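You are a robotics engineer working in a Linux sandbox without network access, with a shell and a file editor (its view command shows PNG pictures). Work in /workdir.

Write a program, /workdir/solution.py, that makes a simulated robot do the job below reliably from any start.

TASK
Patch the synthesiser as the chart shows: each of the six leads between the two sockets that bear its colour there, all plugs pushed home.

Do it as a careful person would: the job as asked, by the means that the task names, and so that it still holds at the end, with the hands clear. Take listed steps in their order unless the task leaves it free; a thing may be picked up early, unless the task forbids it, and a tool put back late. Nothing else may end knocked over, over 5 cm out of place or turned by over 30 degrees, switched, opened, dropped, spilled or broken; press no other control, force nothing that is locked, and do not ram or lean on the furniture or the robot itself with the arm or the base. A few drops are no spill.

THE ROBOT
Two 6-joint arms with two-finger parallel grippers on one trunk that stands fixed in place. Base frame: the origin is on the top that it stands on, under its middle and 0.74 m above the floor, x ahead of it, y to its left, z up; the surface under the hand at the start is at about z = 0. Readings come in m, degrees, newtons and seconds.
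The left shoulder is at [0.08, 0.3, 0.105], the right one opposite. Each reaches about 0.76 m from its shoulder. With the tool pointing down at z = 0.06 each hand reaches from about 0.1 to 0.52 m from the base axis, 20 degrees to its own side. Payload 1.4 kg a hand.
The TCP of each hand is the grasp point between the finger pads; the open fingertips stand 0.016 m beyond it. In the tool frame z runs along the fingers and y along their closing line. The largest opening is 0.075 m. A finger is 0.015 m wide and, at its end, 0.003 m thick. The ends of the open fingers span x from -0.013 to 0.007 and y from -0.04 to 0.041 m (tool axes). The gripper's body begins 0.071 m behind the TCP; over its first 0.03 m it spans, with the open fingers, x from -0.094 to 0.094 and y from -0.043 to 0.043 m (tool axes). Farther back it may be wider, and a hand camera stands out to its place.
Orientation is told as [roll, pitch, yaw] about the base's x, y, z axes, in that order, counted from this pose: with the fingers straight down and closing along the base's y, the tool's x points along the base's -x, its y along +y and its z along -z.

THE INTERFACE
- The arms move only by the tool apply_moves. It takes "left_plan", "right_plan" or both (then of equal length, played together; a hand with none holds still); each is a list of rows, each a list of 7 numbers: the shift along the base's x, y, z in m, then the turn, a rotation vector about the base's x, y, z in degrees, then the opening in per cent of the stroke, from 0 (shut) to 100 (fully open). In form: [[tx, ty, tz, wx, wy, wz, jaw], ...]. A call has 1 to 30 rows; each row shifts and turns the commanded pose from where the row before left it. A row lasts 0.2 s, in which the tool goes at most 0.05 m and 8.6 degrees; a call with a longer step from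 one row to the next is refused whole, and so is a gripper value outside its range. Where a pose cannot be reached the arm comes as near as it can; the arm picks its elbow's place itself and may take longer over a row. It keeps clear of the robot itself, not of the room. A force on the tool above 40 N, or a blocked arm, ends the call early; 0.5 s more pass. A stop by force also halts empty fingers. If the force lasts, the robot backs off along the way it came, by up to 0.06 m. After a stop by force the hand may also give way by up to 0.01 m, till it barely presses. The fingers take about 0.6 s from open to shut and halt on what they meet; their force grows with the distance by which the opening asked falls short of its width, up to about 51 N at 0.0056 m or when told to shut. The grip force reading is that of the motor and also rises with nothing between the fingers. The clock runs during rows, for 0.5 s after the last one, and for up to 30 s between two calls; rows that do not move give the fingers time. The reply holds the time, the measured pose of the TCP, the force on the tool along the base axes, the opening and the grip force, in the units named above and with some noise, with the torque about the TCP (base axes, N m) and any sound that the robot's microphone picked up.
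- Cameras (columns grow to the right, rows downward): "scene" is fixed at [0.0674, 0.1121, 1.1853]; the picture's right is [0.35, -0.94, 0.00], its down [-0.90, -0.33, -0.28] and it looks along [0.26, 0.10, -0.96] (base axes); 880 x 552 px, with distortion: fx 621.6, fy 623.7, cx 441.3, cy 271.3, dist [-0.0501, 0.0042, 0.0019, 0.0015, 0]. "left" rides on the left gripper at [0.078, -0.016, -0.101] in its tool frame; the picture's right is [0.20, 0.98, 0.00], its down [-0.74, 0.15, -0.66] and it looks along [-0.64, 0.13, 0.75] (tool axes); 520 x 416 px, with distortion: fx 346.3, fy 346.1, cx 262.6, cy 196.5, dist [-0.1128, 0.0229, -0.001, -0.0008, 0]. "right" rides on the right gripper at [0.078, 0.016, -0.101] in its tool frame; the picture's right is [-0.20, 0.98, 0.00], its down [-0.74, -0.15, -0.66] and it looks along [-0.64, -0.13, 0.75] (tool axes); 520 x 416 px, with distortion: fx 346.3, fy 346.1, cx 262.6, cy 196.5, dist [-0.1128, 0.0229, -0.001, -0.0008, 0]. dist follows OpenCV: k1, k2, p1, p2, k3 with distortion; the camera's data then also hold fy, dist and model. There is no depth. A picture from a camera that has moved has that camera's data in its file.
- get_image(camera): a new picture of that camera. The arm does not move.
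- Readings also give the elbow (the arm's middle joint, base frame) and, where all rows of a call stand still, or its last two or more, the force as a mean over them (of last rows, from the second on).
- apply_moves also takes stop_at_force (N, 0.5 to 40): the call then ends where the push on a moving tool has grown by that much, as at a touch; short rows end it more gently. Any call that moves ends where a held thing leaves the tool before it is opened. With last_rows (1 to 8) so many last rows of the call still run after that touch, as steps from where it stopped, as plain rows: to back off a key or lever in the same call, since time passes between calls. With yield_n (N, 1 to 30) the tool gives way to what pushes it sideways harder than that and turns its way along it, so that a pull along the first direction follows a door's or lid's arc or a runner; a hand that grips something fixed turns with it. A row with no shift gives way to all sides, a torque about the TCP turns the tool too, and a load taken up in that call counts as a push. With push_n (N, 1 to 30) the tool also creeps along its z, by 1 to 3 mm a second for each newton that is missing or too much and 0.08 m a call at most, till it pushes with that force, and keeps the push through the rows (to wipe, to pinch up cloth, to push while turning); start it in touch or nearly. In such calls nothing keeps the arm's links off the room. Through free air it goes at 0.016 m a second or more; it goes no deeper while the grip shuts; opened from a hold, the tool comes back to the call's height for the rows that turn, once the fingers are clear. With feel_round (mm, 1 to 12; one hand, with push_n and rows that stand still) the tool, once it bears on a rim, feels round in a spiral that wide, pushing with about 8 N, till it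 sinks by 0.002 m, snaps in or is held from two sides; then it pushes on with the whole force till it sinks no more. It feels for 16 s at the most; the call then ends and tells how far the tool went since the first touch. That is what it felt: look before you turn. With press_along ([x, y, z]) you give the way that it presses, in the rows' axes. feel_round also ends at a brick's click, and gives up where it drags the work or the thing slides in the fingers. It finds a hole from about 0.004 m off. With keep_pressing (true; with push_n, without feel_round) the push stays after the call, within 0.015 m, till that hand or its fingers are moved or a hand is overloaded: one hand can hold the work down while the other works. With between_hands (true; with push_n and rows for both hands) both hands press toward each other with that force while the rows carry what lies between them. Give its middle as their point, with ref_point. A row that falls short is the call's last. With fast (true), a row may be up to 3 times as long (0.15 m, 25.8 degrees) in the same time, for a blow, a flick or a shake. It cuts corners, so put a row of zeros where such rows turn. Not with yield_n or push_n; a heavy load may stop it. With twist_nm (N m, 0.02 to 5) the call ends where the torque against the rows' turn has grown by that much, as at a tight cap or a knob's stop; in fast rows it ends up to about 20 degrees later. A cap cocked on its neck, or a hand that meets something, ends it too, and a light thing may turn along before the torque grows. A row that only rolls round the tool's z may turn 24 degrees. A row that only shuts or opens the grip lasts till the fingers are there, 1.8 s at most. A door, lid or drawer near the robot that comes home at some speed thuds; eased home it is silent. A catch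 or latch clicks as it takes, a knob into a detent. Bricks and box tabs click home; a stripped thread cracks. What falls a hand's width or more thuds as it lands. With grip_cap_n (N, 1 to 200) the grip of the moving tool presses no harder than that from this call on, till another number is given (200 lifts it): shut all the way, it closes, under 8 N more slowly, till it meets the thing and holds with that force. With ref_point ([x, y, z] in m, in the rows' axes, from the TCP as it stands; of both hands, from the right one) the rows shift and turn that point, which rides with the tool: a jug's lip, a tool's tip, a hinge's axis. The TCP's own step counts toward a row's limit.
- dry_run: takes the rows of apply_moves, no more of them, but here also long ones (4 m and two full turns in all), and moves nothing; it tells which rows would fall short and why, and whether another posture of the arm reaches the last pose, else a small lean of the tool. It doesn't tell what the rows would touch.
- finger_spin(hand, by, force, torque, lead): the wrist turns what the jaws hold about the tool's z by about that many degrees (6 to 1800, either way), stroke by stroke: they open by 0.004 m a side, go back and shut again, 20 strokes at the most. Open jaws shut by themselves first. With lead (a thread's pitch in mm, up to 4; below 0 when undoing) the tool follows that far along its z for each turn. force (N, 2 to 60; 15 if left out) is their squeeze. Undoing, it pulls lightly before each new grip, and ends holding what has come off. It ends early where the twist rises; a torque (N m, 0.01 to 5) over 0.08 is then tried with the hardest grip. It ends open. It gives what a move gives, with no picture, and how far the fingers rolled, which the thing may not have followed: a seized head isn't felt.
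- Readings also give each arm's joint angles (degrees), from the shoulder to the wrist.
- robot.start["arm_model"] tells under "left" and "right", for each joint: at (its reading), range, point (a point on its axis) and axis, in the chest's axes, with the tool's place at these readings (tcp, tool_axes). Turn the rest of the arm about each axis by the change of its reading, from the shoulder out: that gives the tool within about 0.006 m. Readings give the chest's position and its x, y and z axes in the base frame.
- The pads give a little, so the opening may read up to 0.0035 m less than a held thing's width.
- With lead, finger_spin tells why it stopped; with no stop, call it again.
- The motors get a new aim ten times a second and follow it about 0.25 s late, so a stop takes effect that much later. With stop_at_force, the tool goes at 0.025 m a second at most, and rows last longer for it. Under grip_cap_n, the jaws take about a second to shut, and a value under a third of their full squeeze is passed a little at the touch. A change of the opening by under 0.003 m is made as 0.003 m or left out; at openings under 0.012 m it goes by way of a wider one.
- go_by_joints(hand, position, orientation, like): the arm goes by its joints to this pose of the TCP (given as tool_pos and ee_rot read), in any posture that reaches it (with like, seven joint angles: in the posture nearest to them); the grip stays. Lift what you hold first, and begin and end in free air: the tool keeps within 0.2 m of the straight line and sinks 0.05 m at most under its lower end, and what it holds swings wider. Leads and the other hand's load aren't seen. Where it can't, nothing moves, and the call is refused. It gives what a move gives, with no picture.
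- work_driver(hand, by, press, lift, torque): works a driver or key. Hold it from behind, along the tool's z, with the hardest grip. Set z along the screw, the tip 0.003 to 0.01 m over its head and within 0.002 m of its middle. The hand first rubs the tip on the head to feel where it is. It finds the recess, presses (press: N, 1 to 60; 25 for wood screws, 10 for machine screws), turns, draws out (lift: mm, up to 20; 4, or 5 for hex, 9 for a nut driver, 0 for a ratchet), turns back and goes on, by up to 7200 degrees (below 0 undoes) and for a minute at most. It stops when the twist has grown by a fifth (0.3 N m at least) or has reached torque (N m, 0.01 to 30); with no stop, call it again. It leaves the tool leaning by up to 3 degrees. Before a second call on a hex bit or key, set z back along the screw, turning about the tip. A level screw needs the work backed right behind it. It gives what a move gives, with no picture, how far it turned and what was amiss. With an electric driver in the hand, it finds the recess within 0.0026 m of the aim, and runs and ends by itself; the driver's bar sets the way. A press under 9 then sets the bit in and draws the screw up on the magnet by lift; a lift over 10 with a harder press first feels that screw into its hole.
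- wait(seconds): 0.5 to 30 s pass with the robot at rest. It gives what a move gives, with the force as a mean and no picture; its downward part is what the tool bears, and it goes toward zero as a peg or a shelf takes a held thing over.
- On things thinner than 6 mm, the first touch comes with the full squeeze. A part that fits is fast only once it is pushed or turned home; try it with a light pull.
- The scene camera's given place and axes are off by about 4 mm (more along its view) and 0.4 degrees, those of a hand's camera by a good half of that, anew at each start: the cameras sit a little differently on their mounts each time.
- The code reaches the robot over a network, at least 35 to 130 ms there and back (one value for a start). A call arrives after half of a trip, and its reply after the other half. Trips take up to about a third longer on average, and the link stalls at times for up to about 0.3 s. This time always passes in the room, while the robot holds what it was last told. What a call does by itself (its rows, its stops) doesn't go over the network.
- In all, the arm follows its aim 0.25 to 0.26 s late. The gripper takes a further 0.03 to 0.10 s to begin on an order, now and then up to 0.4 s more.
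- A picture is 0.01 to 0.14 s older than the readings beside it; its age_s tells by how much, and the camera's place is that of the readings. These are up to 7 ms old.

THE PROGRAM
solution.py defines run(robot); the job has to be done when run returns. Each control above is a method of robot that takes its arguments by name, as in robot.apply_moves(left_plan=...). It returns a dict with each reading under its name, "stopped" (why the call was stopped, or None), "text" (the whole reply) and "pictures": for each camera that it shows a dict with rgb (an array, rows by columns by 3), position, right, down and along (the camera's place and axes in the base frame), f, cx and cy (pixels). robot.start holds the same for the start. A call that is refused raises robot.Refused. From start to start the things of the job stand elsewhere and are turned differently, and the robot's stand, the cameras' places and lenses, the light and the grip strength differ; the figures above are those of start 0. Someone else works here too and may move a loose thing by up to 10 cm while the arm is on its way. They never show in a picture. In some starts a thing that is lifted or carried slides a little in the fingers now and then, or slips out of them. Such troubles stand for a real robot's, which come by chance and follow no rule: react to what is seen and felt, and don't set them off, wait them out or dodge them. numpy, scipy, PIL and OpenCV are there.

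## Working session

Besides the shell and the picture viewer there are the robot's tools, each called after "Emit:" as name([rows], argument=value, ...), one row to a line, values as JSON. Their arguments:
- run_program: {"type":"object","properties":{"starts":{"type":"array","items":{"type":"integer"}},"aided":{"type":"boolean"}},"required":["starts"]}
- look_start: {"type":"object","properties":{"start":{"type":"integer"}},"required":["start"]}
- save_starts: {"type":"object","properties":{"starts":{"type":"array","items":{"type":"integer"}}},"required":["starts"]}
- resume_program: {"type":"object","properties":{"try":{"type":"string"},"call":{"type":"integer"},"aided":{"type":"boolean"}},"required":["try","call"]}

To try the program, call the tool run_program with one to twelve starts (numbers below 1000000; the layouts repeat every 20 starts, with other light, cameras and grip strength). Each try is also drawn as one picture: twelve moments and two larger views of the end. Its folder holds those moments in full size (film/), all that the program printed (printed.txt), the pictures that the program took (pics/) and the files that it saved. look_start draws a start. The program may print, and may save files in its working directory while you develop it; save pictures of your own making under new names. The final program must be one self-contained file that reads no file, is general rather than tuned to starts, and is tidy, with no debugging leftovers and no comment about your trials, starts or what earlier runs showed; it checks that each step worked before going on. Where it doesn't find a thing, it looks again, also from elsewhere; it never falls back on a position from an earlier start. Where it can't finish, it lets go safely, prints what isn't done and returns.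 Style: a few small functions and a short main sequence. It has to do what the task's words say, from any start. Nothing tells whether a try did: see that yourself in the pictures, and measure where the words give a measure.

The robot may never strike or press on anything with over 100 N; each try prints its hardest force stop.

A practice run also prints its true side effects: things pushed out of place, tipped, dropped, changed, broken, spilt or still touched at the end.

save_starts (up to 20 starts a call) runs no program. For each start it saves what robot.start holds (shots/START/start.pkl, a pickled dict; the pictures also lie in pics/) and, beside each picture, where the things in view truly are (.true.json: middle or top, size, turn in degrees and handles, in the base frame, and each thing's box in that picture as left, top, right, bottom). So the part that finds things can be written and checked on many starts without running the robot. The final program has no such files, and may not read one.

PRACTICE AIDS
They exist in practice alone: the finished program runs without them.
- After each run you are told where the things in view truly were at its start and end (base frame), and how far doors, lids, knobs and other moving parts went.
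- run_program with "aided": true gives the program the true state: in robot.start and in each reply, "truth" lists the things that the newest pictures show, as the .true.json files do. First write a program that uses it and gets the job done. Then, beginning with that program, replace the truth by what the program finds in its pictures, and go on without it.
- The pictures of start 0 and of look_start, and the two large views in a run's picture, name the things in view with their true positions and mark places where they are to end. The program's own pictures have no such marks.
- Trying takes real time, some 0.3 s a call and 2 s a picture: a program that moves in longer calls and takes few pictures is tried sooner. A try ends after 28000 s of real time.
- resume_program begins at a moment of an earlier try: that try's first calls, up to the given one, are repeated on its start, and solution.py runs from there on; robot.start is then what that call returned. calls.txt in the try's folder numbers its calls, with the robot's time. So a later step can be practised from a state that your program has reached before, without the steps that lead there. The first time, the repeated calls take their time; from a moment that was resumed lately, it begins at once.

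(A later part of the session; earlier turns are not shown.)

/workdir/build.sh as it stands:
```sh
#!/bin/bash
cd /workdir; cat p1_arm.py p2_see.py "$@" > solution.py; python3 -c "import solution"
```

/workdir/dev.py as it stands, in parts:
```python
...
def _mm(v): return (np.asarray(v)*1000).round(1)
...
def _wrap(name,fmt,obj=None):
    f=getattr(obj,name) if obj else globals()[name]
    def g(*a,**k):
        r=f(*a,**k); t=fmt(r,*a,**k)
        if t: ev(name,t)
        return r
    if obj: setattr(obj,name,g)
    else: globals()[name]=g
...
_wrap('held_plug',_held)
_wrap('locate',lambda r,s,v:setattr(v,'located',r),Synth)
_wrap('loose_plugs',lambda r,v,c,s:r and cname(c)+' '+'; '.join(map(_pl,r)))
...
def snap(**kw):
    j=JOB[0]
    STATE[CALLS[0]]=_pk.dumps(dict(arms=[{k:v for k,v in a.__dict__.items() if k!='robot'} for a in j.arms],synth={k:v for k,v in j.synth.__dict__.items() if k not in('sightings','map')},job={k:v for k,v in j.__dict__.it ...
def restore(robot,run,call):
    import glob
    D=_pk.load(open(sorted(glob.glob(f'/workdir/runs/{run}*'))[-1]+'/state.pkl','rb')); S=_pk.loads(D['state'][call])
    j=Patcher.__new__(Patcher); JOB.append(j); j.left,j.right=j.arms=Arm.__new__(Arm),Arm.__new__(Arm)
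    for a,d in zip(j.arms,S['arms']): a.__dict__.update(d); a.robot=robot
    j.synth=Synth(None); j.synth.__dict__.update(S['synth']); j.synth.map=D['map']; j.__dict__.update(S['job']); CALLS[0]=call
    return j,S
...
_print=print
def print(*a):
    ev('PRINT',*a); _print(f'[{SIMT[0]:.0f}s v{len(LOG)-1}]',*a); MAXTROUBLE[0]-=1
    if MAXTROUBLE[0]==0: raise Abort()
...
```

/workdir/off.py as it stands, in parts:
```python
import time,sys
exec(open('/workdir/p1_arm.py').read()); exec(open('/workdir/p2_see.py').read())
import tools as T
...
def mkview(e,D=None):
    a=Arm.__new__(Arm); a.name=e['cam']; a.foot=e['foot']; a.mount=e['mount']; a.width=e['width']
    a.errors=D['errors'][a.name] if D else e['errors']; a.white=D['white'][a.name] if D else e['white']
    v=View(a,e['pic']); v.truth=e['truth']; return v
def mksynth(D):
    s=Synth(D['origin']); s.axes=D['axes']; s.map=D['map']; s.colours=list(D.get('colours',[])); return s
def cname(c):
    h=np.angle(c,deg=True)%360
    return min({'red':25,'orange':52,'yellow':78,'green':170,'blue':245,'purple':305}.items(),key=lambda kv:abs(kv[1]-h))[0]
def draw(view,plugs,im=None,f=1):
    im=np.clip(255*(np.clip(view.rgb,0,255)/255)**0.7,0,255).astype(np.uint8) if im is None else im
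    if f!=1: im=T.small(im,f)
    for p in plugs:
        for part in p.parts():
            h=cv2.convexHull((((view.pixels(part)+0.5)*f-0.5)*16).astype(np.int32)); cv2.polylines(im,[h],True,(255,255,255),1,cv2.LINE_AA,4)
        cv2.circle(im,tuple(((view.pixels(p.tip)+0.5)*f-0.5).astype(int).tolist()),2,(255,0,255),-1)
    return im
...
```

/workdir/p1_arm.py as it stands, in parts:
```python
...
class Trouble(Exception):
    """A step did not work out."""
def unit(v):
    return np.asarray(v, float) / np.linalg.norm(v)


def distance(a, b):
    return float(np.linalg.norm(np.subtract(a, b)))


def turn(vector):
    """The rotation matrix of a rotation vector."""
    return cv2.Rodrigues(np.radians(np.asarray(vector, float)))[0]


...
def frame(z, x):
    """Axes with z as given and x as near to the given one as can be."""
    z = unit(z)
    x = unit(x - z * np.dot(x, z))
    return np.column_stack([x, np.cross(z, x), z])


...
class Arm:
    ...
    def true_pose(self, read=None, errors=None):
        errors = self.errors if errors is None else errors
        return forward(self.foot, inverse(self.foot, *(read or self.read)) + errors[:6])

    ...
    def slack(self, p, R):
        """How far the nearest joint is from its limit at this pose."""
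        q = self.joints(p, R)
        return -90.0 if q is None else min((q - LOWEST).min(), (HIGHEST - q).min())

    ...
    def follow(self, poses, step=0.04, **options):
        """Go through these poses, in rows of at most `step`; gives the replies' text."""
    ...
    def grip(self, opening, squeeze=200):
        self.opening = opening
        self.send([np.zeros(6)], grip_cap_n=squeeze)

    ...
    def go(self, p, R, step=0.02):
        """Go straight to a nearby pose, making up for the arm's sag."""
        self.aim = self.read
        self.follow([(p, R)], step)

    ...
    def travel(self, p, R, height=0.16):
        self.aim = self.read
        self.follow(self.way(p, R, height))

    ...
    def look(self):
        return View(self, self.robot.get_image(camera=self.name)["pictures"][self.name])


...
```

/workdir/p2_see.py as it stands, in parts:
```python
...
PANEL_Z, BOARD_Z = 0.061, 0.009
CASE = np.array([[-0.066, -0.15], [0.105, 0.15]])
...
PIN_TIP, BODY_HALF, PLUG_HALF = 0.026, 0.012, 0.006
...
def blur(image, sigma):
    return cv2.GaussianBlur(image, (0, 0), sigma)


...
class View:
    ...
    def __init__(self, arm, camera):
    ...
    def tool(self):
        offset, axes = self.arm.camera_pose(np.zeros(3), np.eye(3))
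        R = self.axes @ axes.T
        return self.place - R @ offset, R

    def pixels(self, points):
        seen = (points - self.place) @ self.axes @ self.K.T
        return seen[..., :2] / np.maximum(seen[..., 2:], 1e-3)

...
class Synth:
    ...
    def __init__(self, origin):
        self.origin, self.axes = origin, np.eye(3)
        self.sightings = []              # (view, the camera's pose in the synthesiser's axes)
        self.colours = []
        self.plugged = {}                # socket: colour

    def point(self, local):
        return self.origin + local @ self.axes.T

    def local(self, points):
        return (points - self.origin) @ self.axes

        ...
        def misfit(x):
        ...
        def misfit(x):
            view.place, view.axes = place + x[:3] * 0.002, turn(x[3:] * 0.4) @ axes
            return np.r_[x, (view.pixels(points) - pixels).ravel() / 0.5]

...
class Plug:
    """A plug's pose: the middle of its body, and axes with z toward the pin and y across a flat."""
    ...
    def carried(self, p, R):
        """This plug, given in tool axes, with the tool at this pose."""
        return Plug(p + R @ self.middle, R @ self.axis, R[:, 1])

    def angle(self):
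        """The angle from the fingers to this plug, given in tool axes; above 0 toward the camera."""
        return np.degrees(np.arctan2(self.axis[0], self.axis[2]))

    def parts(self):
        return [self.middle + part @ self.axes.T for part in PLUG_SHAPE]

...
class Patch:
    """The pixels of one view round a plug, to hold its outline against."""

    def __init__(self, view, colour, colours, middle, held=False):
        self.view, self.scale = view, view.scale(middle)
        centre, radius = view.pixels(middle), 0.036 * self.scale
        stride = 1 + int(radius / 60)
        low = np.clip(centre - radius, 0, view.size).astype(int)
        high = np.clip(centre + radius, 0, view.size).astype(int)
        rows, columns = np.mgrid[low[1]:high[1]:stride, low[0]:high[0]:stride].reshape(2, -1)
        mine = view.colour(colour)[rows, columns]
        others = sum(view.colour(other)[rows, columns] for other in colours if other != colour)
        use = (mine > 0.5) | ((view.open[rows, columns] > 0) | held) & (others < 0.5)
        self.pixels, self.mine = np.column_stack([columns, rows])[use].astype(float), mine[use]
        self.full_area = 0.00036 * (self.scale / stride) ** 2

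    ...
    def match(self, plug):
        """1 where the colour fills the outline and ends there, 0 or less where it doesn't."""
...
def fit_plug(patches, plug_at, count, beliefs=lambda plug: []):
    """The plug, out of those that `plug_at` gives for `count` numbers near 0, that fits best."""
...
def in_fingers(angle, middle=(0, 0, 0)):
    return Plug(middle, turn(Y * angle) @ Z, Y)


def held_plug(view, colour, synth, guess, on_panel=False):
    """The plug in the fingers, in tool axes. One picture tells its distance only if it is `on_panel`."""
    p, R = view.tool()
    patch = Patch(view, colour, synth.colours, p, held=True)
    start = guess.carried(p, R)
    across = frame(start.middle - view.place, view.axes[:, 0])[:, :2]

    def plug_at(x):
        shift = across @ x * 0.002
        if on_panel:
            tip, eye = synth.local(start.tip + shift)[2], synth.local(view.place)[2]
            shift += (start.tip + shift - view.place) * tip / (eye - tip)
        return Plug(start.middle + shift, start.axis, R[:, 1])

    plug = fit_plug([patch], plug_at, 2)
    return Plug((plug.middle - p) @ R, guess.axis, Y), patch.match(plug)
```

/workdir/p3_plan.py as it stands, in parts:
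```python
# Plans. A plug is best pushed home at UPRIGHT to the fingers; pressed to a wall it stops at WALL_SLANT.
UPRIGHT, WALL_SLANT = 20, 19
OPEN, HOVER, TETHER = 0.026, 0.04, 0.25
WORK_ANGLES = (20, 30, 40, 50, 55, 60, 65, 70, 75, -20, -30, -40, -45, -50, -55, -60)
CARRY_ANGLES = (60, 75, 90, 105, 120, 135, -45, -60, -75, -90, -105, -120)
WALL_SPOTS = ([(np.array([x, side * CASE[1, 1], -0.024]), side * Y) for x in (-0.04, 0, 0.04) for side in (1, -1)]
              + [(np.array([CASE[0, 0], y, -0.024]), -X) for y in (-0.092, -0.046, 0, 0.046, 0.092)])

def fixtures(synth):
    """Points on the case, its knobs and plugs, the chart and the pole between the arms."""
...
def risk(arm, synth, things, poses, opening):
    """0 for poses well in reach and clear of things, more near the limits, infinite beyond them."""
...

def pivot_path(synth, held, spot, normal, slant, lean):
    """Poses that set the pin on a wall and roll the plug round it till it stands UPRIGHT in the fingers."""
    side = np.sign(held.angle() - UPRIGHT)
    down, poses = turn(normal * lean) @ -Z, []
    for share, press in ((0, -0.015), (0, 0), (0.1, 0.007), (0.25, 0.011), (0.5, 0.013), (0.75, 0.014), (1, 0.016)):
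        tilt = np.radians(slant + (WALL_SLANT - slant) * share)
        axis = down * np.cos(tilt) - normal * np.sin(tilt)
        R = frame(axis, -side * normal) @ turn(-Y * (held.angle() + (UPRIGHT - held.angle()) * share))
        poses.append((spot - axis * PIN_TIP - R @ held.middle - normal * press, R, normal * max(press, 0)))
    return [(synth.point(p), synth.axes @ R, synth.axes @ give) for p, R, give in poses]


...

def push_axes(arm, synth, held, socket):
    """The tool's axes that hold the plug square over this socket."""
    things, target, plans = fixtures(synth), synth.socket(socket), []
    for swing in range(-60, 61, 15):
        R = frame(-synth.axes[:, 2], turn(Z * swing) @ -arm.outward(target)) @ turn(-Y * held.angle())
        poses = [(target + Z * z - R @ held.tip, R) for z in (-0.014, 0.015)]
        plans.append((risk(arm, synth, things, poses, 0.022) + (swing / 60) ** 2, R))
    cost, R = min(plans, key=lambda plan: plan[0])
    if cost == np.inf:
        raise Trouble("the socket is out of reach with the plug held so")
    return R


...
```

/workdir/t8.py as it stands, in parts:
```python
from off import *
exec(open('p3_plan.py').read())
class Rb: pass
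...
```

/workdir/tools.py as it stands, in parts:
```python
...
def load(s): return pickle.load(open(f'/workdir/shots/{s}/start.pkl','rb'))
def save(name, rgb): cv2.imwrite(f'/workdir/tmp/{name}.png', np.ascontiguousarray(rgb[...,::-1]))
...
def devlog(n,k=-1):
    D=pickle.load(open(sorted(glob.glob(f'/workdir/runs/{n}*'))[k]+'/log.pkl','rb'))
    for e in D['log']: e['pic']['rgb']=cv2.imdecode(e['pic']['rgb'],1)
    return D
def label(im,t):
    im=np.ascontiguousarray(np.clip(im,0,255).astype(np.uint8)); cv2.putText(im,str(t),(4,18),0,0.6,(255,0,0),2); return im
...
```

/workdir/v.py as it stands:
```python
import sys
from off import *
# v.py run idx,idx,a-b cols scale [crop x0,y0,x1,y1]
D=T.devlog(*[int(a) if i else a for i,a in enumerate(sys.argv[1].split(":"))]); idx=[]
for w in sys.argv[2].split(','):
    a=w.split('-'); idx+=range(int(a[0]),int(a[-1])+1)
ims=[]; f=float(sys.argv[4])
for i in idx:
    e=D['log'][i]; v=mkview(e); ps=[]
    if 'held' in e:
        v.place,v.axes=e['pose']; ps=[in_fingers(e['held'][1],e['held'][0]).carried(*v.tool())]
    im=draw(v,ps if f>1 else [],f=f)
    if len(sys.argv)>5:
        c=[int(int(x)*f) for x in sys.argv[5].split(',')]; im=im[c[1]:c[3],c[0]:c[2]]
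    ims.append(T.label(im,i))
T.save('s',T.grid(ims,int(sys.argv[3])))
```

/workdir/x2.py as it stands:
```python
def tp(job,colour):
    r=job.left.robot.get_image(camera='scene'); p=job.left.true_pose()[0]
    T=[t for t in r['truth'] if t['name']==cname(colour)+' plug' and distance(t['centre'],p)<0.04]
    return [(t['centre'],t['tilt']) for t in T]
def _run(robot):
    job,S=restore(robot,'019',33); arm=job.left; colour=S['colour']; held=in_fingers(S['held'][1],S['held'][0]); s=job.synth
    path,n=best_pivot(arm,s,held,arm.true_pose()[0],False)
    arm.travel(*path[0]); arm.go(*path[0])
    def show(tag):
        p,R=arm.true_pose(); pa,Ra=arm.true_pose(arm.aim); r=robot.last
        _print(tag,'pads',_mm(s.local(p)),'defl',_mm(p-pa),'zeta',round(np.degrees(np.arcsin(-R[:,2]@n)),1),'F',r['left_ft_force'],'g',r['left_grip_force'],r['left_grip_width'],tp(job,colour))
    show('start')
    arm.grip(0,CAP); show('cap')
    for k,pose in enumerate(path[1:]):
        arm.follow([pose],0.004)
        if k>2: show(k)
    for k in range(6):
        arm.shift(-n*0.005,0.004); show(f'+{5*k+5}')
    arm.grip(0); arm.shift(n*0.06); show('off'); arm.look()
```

Emit:
resume_program(try="019_start3", call=33, aided=true)

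```text
start 3: the program ran to its end; ended at 93 s after 30 calls; force stops 0; side effects: patch lead green b is still touched; patch lead green is still touched; picture: runs/020_start3/film.png
truly, at the start (base frame, m): red lead middle [0.469, -0.249, 0.003]; red plug middle [0.36, -0.244, 0.006], turned 97.0 degrees; red plug middle [0.364, -0.279, 0.006], turned 97.0 degrees; yellow lead middle [0.31, 0.45, 0.012]; yellow plug middle [0.203, 0.467, 0.015], turned 90.0 degrees; yellow plug middle [0.203, 0.433, 0.015], turned 90.0 degrees; blue lead middle [0.499, -0.32, 0.003]; blue plug middle [0.391, -0.316, 0.006], turned 97.0 degrees; blue plug middle [0.395, -0.351, 0.006], turned 97.0 degrees; green lead middle [0.31, 0.38, 0.012]; green plug middle [0.203, 0.397, 0.015], turned 90.0 degrees; purple lead middle [0.511, -0.45, 0.003]; purple plug middle [0.419, -0.392, 0.006], turned 67.0 degrees; purple plug middle [0.406, -0.425, 0.006], turned 67.0 degrees; orange lead middle [0.31, -0.08, 0.012]; orange plug middle [0.203, -0.063, 0.015], turned 90.0 degrees
truly, at the end (base frame, m): red lead middle [0.469, -0.249, 0.003]; red plug middle [0.36, -0.244, 0.006], turned 97.0 degrees; red plug middle [0.364, -0.279, 0.006], turned 97.0 degrees; yellow lead middle [0.31, 0.45, 0.012]; blue lead middle [0.499, -0.32, 0.003]; blue plug middle [0.391, -0.316, 0.006], turned 97.0 degrees; blue plug middle [0.395, -0.351, 0.006], turned 97.0 degrees; green lead middle [0.308, 0.414, 0.055]; green plug middle [0.201, 0.405, 0.017], turned 108.0 degrees; green plug middle [0.277, 0.316, 0.053], turned 180.0 degrees; purple lead middle [0.511, -0.45, 0.003]; purple plug middle [0.419, -0.392, 0.006], turned 67.0 degrees; purple plug middle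 [0.406, -0.425, 0.006], turned 67.0 degrees; orange lead middle [0.31, -0.08, 0.012]; orange plug middle [0.203, -0.063, 0.015], turned 90.0 degrees; orange plug middle [0.203, -0.098, 0.015], turned 90.0 degrees
start pads [-40.4 183.   -5.8] defl [-0.1 -0.8 -0.6] zeta -15.1 F [1.0, 0.2, 0.9] g 56.0 0.0109 []
cap pads [-40.7 184.1  -6.4] defl [-0.4  0.4 -1.2] zeta -15.1 F [4.7, -3.0, 2.7] g 5.0 0.0118 []
3 pads [-39.4 161.7  -3.3] defl [ 0.9 10.5 -1.8] zeta -10.9 F [-0.6, 0.4, -0.4] g 4.5 0.0118 []
4 pads [-39.7 157.4  -2.5] defl [ 0.6  9.8 -2.4] zeta -7.4 F [0.1, 1.5, 0.3] g 5.2 0.0118 []
5 pads [-39.8 156.9  -2.2] defl [ 0.5 14.  -3.1] zeta -5.2 F [-0.6, 2.4, 0.5] g 4.9 0.012 []
+5 pads [-39.7 156.4  -2. ] defl [ 0.7 18.5 -3. ] zeta -5.8 F [-4.5, 7.2, -0.9] g 4.7 0.0118 []
+10 pads [-40.  156.3  -1.8] defl [ 0.3 23.4 -2.8] zeta -7.0 F [3.0, 5.9, 1.7] g 5.0 0.0118 []
+15 pads [-39.6 156.1  -1.8] defl [ 0.8 28.2 -2.7] zeta -8.4 F [2.2, 9.1, 3.0] g 4.8 0.0118 []
+20 pads [-39.6 155.9  -1.8] defl [ 0.8 33.  -2.8] zeta -9.5 F [0.2, 10.8, 3.2] g 5.2 0.0118 []
+25 pads [-39.4 155.8  -1.5] defl [ 1.  37.9 -2.5] zeta -11.0 F [-0.1, 11.8, 4.1] g 4.4 0.0118 []
+30 pads [-39.5 155.6  -1.4] defl [ 0.9 42.7 -2.4] zeta -12.3 F [0.5, 13.1, 4.2] g 5.6 0.0118 []
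off pads [-43.1 174.1  -1.5] defl [-2.9  1.2 -2.4] zeta -1.7 F [-4.7, -2.5, -3.8] g 56.5 0.0109 []
plugged 0 views 1 calls 63 real 97
```

```bash
cd /workdir && python3 v.py 020 0 1 2.5 200,60,340,260; python3 -c "
from off import *
D=T.devlog('020'); print([t for t in D['log'][0]['truth'] if 'plug' in t['name'] or 'synth' in t['name']])
import json,glob
for f in glob.glob('shots/3/pics/*.true.json'):
    j=json.load(open(f)); print([t for t in (j if isinstance(j,list) else j['things']) if 'plug' not in t['name'] and 'lead' not in t['name']][:3])
" | cut -c1-900
```

```text
[{'name': 'red plug', 'centre': [0.36, -0.244, 0.006], 'size': [0.012, 0.012, 0.05], 'yaw': 97.0, 'tilt': 90, 'foot_top_z': [0.0, 0.012]}, {'name': 'red plug', 'centre': [0.364, -0.279, 0.006], 'size': [0.012, 0.012, 0.05], 'yaw': 97.0, 'tilt': 90, 'foot_top_z': [0.0, 0.012]}, {'name': 'blue plug', 'centre': [0.391, -0.316, 0.006], 'size': [0.012, 0.012, 0.05], 'yaw': 97.0, 'tilt': 90, 'foot_top_z': [0.0, 0.012]}, {'name': 'blue plug', 'centre': [0.395, -0.351, 0.006], 'size': [0.012, 0.012, 0.05], 'yaw': 97.0, 'tilt': 90, 'foot_top_z': [0.0, 0.012]}, {'name': 'green plug', 'centre': [0.201, 0.405, 0.017], 'size': [0.012, 0.012, 0.05], 'yaw': 108.0, 'tilt': 87, 'foot_top_z': [0.008, 0.025]}, {'name': 'green plug', 'centre': [0.277, 0.316, 0.053], 'size': [0.012, 0.012, 0.05], 'yaw': 180.0, 'tilt': 29, 'foot_top_z': [0.028, 0.078]}, {'name': 'purple plug', 'centre': [0.419, -0.392, 0.006]
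[]
[]
[]
```

View /workdir/tmp/s.png

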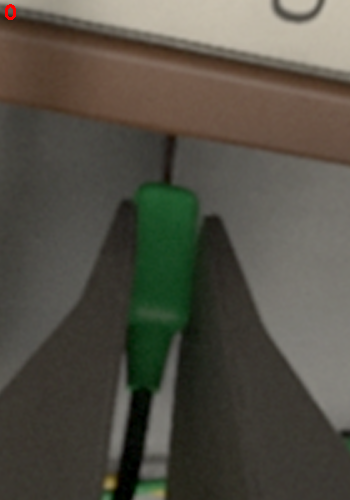

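```bash
cd /workdir
python3 - <<'E'
s=open('p2_see.py').read()
s=s.replace('''    def __init__(self, view, colour, colours, middle, held=False):
        self.view, self.scale = view, view.scale(middle)
        centre, radius = view.pixels(middle), 0.036 * self.scale''','''    def __init__(self, view, colour, colours, middle, size=0.036, held=False):
        self.view, self.scale = view, view.scale(middle)
        centre, radius = view.pixels(middle), size * self.scale''')
s=s.replace("self.full_area = 0.00036 * (self.scale / stride) ** 2","self.full_area = 0.28 * (radius / stride) ** 2")
a=s.index('def held_plug')
s=s[:a]+'''def held_plug(view, colour, synth, guess, on_panel=False):
    """The plug in the fingers, in tool axes, by its front edge. It shows its distance only `on_panel`."""
    p, R = view.tool()
    start = guess.carried(p, R)
    across = frame(start.middle - view.place, view.axes[:, 0])[:, :2]
    patch = Patch(view, colour, synth.colours, p - 0.014 * across[:, 1], 0.014, held=True)

    def plug_at(x):
        shift = across @ x * 0.002
        if on_panel:
            tip, eye = synth.local(start.tip + shift)[2], synth.local(view.place)[2]
            shift += (start.tip + shift - view.place) * tip / (eye - tip)
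        return Plug(start.middle + shift, start.axis, R[:, 1])

    first = min(np.outer(range(-5, 6), (0, 1)), key=lambda x: np.square(patch.misfit(plug_at(x), 4)).sum())
    plug = fit_plug([patch], lambda x: plug_at(first + x), 2)
    return Plug((plug.middle - p) @ R, guess.axis, Y), patch.match(plug)


def pin_angle(view, held):
    """The held plug's angle to the fingers, from how much of its pin shows beyond its body."""
    p, R = view.tool()
    plug = held.carried(p, R)
    along = unit(view.pixels(plug.tip) - view.pixels(plug.middle))
    scale = view.scale(plug.tip) * 0.001

    def showing(plug):
        front = (view.pixels(plug.parts()[0]) @ along).max()
        return front, view.pixels(plug.tip - 0.0017 * plug.axis) @ along + 1.7 * scale - front

    start = view.pixels(plug.middle + 0.018 * plug.axis)
    start += along * (showing(plug)[0] - start @ along)
    lengths, sides = np.arange(0, 18, 0.25) * scale, np.arange(-5, 5.1, 0.5) * scale
    grid = (start + lengths[:, None, None] * along + sides[:, None] * along[::-1] * [-1, 1]).astype(np.float32)
    strip = cv2.remap(blur(view.rgb.mean(2), 0.7), grid, None, cv2.INTER_LINEAR)
    left, right = strip[:, 1:4].mean(1, keepdims=True), strip[:, -4:-1].mean(1, keepdims=True)
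    contrast = np.abs(strip - (left + right) / 2)[:, 7:-7].mean(1) - np.abs(left - right)[:, 0] / 2
    least = max(2.5, 0.35 * np.median(contrast[4:16]))
    length = lengths[4 + np.cumsum(np.minimum(contrast[4:] - least, least)).argmax()]
    angles = np.arange(-20, 51, 5)
    DBG.update(strip=strip,contrast=contrast,length=length/scale,least=least)
    return np.interp(length, [showing(in_fingers(angle, held.middle).carried(p, R))[1] for angle in angles], angles)
DBG={}
'''
open('p2_see.py','w').write(s)
E
cat > t11.py <<'E'
from off import *
import pickle
G=pickle.load(open('tmp/held.pkl','rb')); ims=[]
for g in G:
    s=mksynth(g['D']); row=[]; true=None
    for e in g['grp']:
        v=mkview(e); v.place,v.axes=e['pose']; c=e['colour']; P,R=v.tool()
        tr=[t for t in v.truth if t['name']==cname(c)+' plug' and distance(t['centre'],P)<0.04]
        if tr and true is None:
            z=np.degrees(np.arctan2(R[2,0],-R[2,2])); side=np.degrees(np.arcsin(R[2,1]))
            t=np.degrees(np.arccos(min(1,np.cos(np.radians(tr[0]['tilt']))/np.cos(np.radians(side)))))
            true=sorted([round(-z+t),round(-z-t)],key=lambda a:abs(a-22))[0]
        h,m=held_plug(v,c,s,in_fingers(22)); a=pin_angle(v,h)
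        h,m=held_plug(v,c,s,in_fingers(a,h.middle)); a=pin_angle(v,h)
        row.append(f"a{a:3.0f} m{m:.2f} t{DBG['least']:4.1f}")
        if e is g['grp'][0]: ims.append(T.label(draw(v,[in_fingers(a,h.middle).carried(P,R)],f=2)[140:480,480:600],g['i'])); mid=h.middle
    print(g['i'],true,(mid*1000).round(1),' | '.join(row))
T.save('s',T.grid(ims,11))
E
python3 t11.py
```

```text
23 16 [ 9.5 -2.4  6.6] a 18 m0.62 t 2.5 | a 34 m0.87 t 3.3 | a 23 m0.86 t 2.5 | a 19 m0.88 t 2.5
13 None [-1.   0.6 -0.8] a 41 m0.86 t 8.9 | a 18 m0.90 t12.8 | a  2 m0.84 t14.6 | a 11 m0.86 t 9.6
45 3 [4.8 1.4 3. ] a  5 m0.95 t 8.7 | a 13 m0.93 t 8.5 | a -5 m0.88 t 2.5 | a -5 m0.89 t 2.5
89 40 [-2.1  0.7 -1.5] a 42 m0.87 t 9.9 | a 22 m0.90 t 9.4 | a 10 m0.86 t11.1 | a 14 m0.87 t 8.7
138 0 [3.  1.5 1.8] a  2 m0.95 t 9.8 | a  4 m0.88 t12.1 | a 16 m0.90 t 2.5 | a  3 m0.88 t 2.5
177 None [-3.   0.7 -2.1] a 48 m0.83 t 5.2 | a 50 m0.83 t 2.5 | a 50 m0.83 t 2.5 | a 23 m0.85 t 2.5
218 None [-1.5  1.5 -1.3] a 44 m0.94 t10.2 | a 21 m0.94 t13.2 | a  9 m0.94 t 9.4 | a 24 m0.93 t14.4
229 33 [-2.2  0.8 -1.6] a 32 m0.86 t11.4 | a 22 m0.84 t 5.0 | a -8 m0.82 t 2.5 | a 50 m0.82 t 2.5
260 33 [-4.3  1.  -3.1] a 32 m0.86 t 9.7 | a  4 m0.84 t 5.7 | a -9 m0.83 t 2.5 | a 50 m0.80 t 2.5
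294 36 [-1.8  0.2 -1.2] a 32 m0.81 t10.1 | a  8 m0.78 t 4.7 | a -3 m0.78 t 2.5 | a 50 m0.79 t 2.5
334 46 [-4.1  0.9 -2.9] a 46 m0.86 t 7.7 | a 50 m0.88 t 2.5 | a 49 m0.82 t 4.4 | a 27 m0.84 t 4.4
375 51 [-7.4  1.1 -5.2] a 44 m0.92 t 8.1 | a 50 m0.90 t 2.5 | a 35 m0.92 t 7.0 | a 50 m0.90 t 5.5
414 57 [6.9 0.9 4.6] a 50 m0.79 t 2.5 | a -1 m0.85 t 2.5 | a  8 m0.85 t 3.9 | a 23 m0.91 t 8.3
456 29 [-2.   0.5 -1.5] a 28 m0.81 t12.7 | a-11 m0.81 t 2.5 | a 50 m0.82 t 2.5 | a 50 m0.81 t 2.5
15 None [ 1.2 -0.4  0.9] a 50 m0.89 t 2.5 | a 13 m0.91 t 6.7 | a -6 m0.86 t 2.5 | a -6 m0.86 t 2.5
57 None [6.8 0.7 4.5] a -5 m0.68 t 2.5 | a 22 m0.74 t 2.5 | a  0 m0.73 t 2.5 | a 13 m0.76 t 5.6
74 -50 [3.2 1.4 1.9] a -7 m0.66 t 2.5
83 -45 [2.7 1.3 1.6] a -7 m0.76 t 2.5
91 None [2.3 2.1 1.2] a -7 m0.68 t 2.5
100 30 [-1.3 -0.6 -0.8] a 18 m0.85 t 2.5 | a  5 m0.81 t10.4 | a -3 m0.79 t 2.5 | a -8 m0.78 t 2.5
```

```bash
cd /workdir && cat > t12.py <<'E'
from off import *
import pickle
G=pickle.load(open('tmp/held.pkl','rb')); ims=[]
for g in G:
    if g['i'] not in (100,15,294,23,45,229): continue
    s=mksynth(g['D'])
    for e in g['grp'][:3]:
        v=mkview(e); v.place,v.axes=e['pose']; c=e['colour']
        h,m=held_plug(v,c,s,in_fingers(28)); a=pin_angle(v,h)
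        st=DBG['strip']; st=np.clip((st-st.mean())*4+128,0,255).astype(np.uint8)[::-1]
        im=cv2.resize(st,(72,288),interpolation=cv2.INTER_CUBIC); im=np.dstack([im]*3); im[287-int(DBG['length']*16),:12]=(255,0,0)
        ims.append(T.label(np.pad(im,((0,0),(0,4),(0,0))),g['i']))
        if e is g['grp'][0] and g['i'] in(100,15,294): print(DBG['contrast'][::3].round())
T.save('s',T.grid(ims,18))
E
python3 t12.py
```

```text
[29. 30. 30. 30. 31. 31. 30. 28. 28. 31. 32. 31. 30. 28. 22.  7. -2. -2. -3. -2. -2. -2. -0. -0.]
[11.  5.  3.  5.  7.  7.  8. 11. 12. 14. 16. 17. 17. 20. 23. 23. 24. 25. 26. 21. 14.  6.  3.  3.]
[ 4.  3.  5.  5.  5.  5.  4.  4.  4.  3.  2. -0. -1. -1. -2. -3. -3. -3. -2. -2. -2. -3.  0. -2.]
```

View /workdir/tmp/s.png

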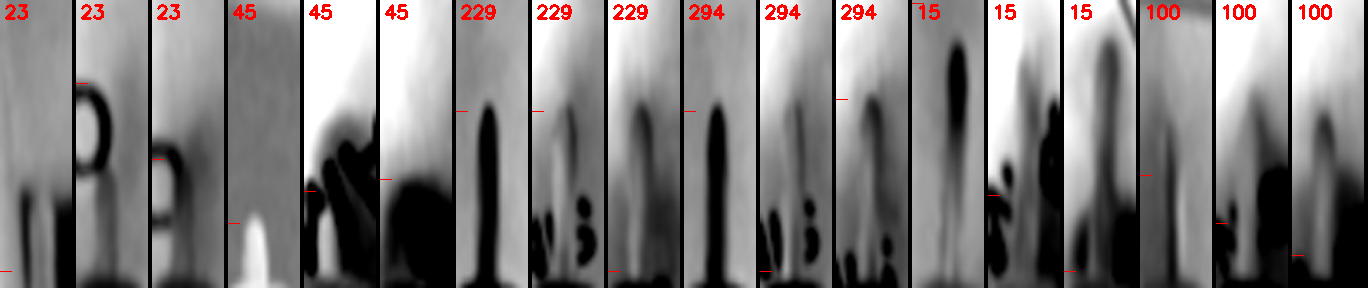

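```bash
cd /workdir && python3 - <<'E'
s=open('p2_see.py').read()
a=s.index("    least = max(2.5, 0.35"); b=s.index("DBG={}")
s=s[:a]+'''    clutter = np.abs(strip - np.median(strip, axis=1, keepdims=True))[:, 3:-3].mean(1)
    end = max(range(10, len(lengths) - 14), key=lambda i: contrast[i - 10:i].mean() - 2 * clutter[i + 3:i + 14].mean())
    strength = contrast[end - 10:end].mean()
    DBG.update(strip=strip,contrast=contrast,length=0,least=strength,cl=clutter[end + 3:end + 14].mean())
    if strength < 0.05 * strip.mean() + 2 * clutter[end + 3:end + 14].mean():
        return None
    length = lengths[end - 4 + np.argmax(contrast[end - 4:] < 0.35 * strength)]
    DBG.update(length=length/scale)
    angles = np.arange(-20, 51, 5)
    return np.interp(length, [showing(in_fingers(angle, held.middle).carried(p, R))[1] for angle in angles], angles)
'''+s[b:]
s=s.replace("np.arange(0, 18, 0.25) * scale","np.arange(0, 20, 0.25) * scale")
open('p2_see.py','w').write(s)
s=open('t11.py').read()
s=s.replace("        h,m=held_plug(v,c,s,in_fingers(a,h.middle)); a=pin_angle(v,h)\n","        if a is None: a=-99\n")
s=s.replace("m{m:.2f} t{DBG['least']:4.1f}","t{DBG['least']:3.0f} c{DBG['cl']:4.1f}")
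open('t11.py','w').write(s)

s=open('p3_plan.py').read()
s=s.replace("UPRIGHT, WALL_SLANT = 20, 19","UPRIGHT, WALL_SLANT = 20, 26")
s=s.replace("OPEN, HOVER, TETHER = 0.026, 0.04, 0.25","OPEN, HOVER, TETHER, GRIP_BACK = 0.026, 0.04, 0.25, 0.005")
s=s.replace("side * CASE[1, 1], -0.024]","side * CASE[1, 1], 0]").replace("CASE[0, 0], y, -0.024]","CASE[0, 0], y, 0]")
a=s.index("def pivot_path"); b=s.index("def push_axes")
s=s[:a]+'''def pivot_path(synth, angle, spot, normal, slant, lean):
    """Poses that press the pin on a wall and roll the hand round the plug; the wrist gives way by the third item."""
    side, down = np.sign(angle - UPRIGHT), turn(normal * lean) @ -Z
    reach, drop = 0.031 * np.sin(np.radians(slant)), 0.033 - 0.031 * np.cos(np.radians(slant))
    first, last = slant - side * angle, WALL_SLANT - side * UPRIGHT
    steps = [(reach + 0.015, drop, 0, 0), (reach - 0.012, drop, 0, 0.012), (-0.008, 0.006, 0, 0.015)]
    steps += [(-0.012, 0.006 - 0.005 * share, share, 0.018) for share in (0.25, 0.5, 0.75, 1)]
    path = []
    for out, under, share, give in steps:
        tilt = np.radians(first + (last - first) * share)
        R = frame(down * np.cos(tilt) - normal * np.sin(tilt), -side * normal)
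        path.append((synth.point(spot + normal * out + down * under), synth.axes @ R, synth.axes @ normal * give))
    return path


def best_pivot(arm, synth, angle, anchor, tethered):
    """The best path to a wall, near the lead's other end, and that wall's normal."""
    things, plans = fixtures(synth), []
    things = things[things[:, 2] > PANEL_Z + 0.005]
    for (spot, normal), slant, lean in itertools.product(WALL_SPOTS, (40, 48, 56), (0, -12, 12, -24, 24)):
        way = distance(synth.point(spot)[:2], anchor[:2])
        path = pivot_path(synth, angle, spot, normal, slant, lean)
        if not (tethered and way > TETHER) and all(arm.slack(p, R) > 2 for p, R, _ in path):
            cost = risk(arm, synth, things, [(p + give, R) for p, R, give in path[::2]], 2 * PLUG_HALF)
            plans.append((cost + 6 * way + (lean / 24) ** 2 + (slant - 40) / 30, path, synth.axes @ normal))
    cost, path, normal = min(plans, key=lambda plan: plan[0], default=(np.inf, None, None))
    if cost == np.inf:
        raise Trouble("no wall is in reach to stand the plug up")
    return [(p, R) for p, R, _ in path], normal


'''+s[b:]
open('p3_plan.py','w').write(s)
s=open('dev.py').read()
s=s.replace("_wrap('locate'","_wrap('pin_angle',lambda r,*a:f\"{r if r is None else round(r)} s{DBG['least']:.0f} c{DBG['cl']:.1f}\")\n_wrap('locate'")
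open('dev.py','w').write(s)
E
python3 t11.py
cat > x3.py <<'E'
def tt(view,colour):
    P,R=view.tool(); T=[t for t in view.truth if t['name']==cname(colour)+' plug' and distance(t['centre'],P)<0.05]
    return (T[0]['tilt'],T[0]['centre'],round(np.degrees(np.arctan2(R[2,0],-R[2,2])),1)) if T else None
def _run(robot):
    job,S=restore(robot,'019',33); arm=job.left; colour=S['colour']; held=in_fingers(S['held'][1],S['held'][0]); s=job.synth
    path,n=best_pivot(arm,s,held.angle(),arm.true_pose()[0],False)
    arm.travel(*path[0]); arm.go(*path[0])
    def show(tag):
        p,R=arm.true_pose(); pa,Ra=arm.true_pose(arm.aim); r=robot.last
        _print(tag,'pads',_mm(s.local(p)),'defl',_mm(p-pa),'zeta',round(np.degrees(np.arcsin(-R[:,2]@n)),1),'F',r['left_ft_force'])
    arm.grip(0,1)
    for k,pose in enumerate(path[1:]):
        arm.follow([pose],0.004)
        if k in(1,5): show(k)
    arm.grip(0); arm.shift(n*0.035)
    for k in range(3):
        arm.shift(n*0.012); v=arm.look(); h,m=held_plug(v,colour,s,in_fingers(22)); _print(_mm(h.middle),m,pin_angle(v,h),DBG['least'],DBG['cl'],tt(v,colour))
    arm.shift(Z*0.02); snap(colour=colour,held=(h.middle,22)); _print(CALLS[0])
E
./build.sh p3_plan.py p4_job.py dev.py x3.py
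```

```text
23 16 [ 7.5 -1.9  5.4] a-99 t  1 c 1.1 | a 41 t 17 c 4.2 | a 24 t 14 c 3.6 | a 49 t 26 c 5.4
13 None [-0.5  0.8 -0.5] a 43 t 39 c 2.4 | a 18 t 49 c15.8 | a  4 t 47 c12.6 | a-99 t 24 c10.9
45 3 [3.5 1.4 2.2] a  5 t 19 c 0.5 | a-99 t  1 c 5.4 | a-99 t  7 c 4.2 | a 50 t 72 c13.4
89 40 [-1.6  1.  -1.2] a 44 t 35 c 2.5 | a 22 t 47 c16.6 | a 10 t 29 c 8.6 | a 50 t 15 c 3.2
138 0 [1.5 1.5 0.8] a  3 t 21 c 0.7 | a-99 t 14 c 6.4 | a-99 t  9 c 4.2 | a 50 t 49 c11.5
177 None [-2.6  1.1 -1.9] a 50 t 37 c 1.7 | a-99 t 18 c 9.1 | a 50 t 16 c 3.4 | a-99 t  4 c 5.2
218 None [-1.1  1.7 -1. ] a-99 t 10 c 6.8 | a-99 t 41 c21.3 | a-99 t 36 c19.2 | a-99 t 39 c21.3
229 33 [-1.9  0.9 -1.4] a 34 t 34 c 3.1 | a  5 t 18 c 6.5 | a-99 t 11 c 4.2 | a 50 t 26 c10.8
260 33 [-3.9  1.2 -2.9] a 35 t 32 c 2.6 | a 36 t 10 c 2.0 | a-99 t 12 c 4.4 | a-99 t 21 c10.0
294 36 [-1.4  0.3 -1. ] a 34 t 32 c 3.0 | a-99 t  2 c 4.5 | a-99 t 10 c 5.4 | a-99 t  6 c 3.3
334 46 [-3.7  1.3 -2.7] a 48 t 38 c 2.8 | a-99 t 16 c 8.5 | a 12 t 25 c 5.9 | a 28 t 21 c 7.7
375 51 [-7.   1.5 -5. ] a 47 t 27 c 2.5 | a 50 t 22 c 4.2 | a 36 t 43 c 4.2 | a 50 t 24 c 4.3
414 57 [7.4 0.9 5. ] a 50 t  7 c 2.0 | a-99 t -3 c 6.2 | a-99 t -3 c 3.6 | a-99 t 21 c 9.1
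456 29 [-1.9  0.5 -1.4] a 30 t 28 c 3.1 | a 39 t 11 c 1.5 | a 42 t 17 c 2.0 | a 47 t 21 c 6.9
15 None [ 1.7 -0.2  1.2] a 50 t 18 c 1.3 | a-99 t 19 c 7.9 | a-99 t  4 c 4.4 | a-99 t  2 c 5.6
57 None [5.2 1.  3.4] a-99 t -1 c 2.0 | a-99 t  6 c 8.0 | a-99 t  1 c 5.1 | a-99 t 13 c14.4
74 -50 [1.9 1.5 1.1] a-99 t  2 c 1.9
83 -45 [ 0.3  1.2 -0. ] a-99 t  1 c 0.3
91 None [-0.6  1.9 -0.7] a-99 t  0 c 0.4
100 30 [-1.6 -0.7 -1. ] a-99 t -2 c 1.7 | a-99 t 22 c13.5 | a 34 t 15 c 3.5 | a 50 t 43 c 8.9
```

Emit:
resume_program(try="019_start3", call=33, aided=true)

```text
start 3: the program ran to its end; ended at 90 s after 18 calls; force stops 0; side effects: patch lead green b is still touched; patch lead green is still touched; picture: runs/021_start3/film.png
truly, at the start (base frame, m): red lead middle [0.469, -0.249, 0.003]; red plug middle [0.36, -0.244, 0.006], turned 97.0 degrees; red plug middle [0.364, -0.279, 0.006], turned 97.0 degrees; yellow lead middle [0.31, 0.45, 0.012]; yellow plug middle [0.203, 0.467, 0.015], turned 90.0 degrees; yellow plug middle [0.203, 0.433, 0.015], turned 90.0 degrees; blue lead middle [0.499, -0.32, 0.003]; blue plug middle [0.391, -0.316, 0.006], turned 97.0 degrees; blue plug middle [0.395, -0.351, 0.006], turned 97.0 degrees; green lead middle [0.31, 0.38, 0.012]; green plug middle [0.203, 0.397, 0.015], turned 90.0 degrees; purple lead middle [0.511, -0.45, 0.003]; purple plug middle [0.419, -0.392, 0.006], turned 67.0 degrees; purple plug middle [0.406, -0.425, 0.006], turned 67.0 degrees; orange lead middle [0.31, -0.08, 0.012]; orange plug middle [0.203, -0.063, 0.015], turned 90.0 degrees
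truly, at the end (base frame, m): red lead middle [0.469, -0.249, 0.003]; red plug middle [0.36, -0.244, 0.006], turned 97.0 degrees; red plug middle [0.364, -0.279, 0.006], turned 97.0 degrees; yellow lead middle [0.31, 0.45, 0.012]; yellow plug middle [0.203, 0.432, 0.015], turned 90.0 degrees; blue lead middle [0.499, -0.32, 0.003]; blue plug middle [0.391, -0.316, 0.006], turned 97.0 degrees; blue plug middle [0.395, -0.351, 0.006], turned 97.0 degrees; green lead middle [0.298, 0.451, 0.054]; green plug middle [0.198, 0.406, 0.017], turned 124.0 degrees; green plug middle [0.279, 0.356, 0.067], turned 180.0 degrees; purple lead middle [0.511, -0.45, 0.003]; purple plug middle [0.419, -0.392, 0.006], turned 67.0 degrees; purple plug middle [0.406, -0.425, 0.006], turned 67.0 degrees; orange lead middle [0.31, -0.08, 0.012]; orange plug middle [0.203, -0.063, 0.015], turned 90.0 degrees
1 pads [-39.6 162.1  -7.6] defl [ 0.5 20.1 -1.7] zeta -24.7 F [-1.3, 6.4, -3.1]
5 pads [-40.4 156.3  -5.6] defl [-0.3 18.3 -4.6] zeta 1.2 F [-1.1, 3.5, -1.0]
[-3.3 -0.8 -2.1] 0.81383365 None -1.3555584 0.815151 (31, [0.28, 0.333, 0.05], np.float64(5.1))
[-3.3 -0.8 -2.2] 0.80811554 None -1.053888 0.90958333 (31, [0.279, 0.345, 0.05], np.float64(5.2))
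[-3.4 -0.7 -2.2] 0.8078716 None -1.7130152 0.8567604 (32, [0.279, 0.356, 0.05], np.float64(5.3))
51
plugged 0 views 3 calls 51 real 43
```

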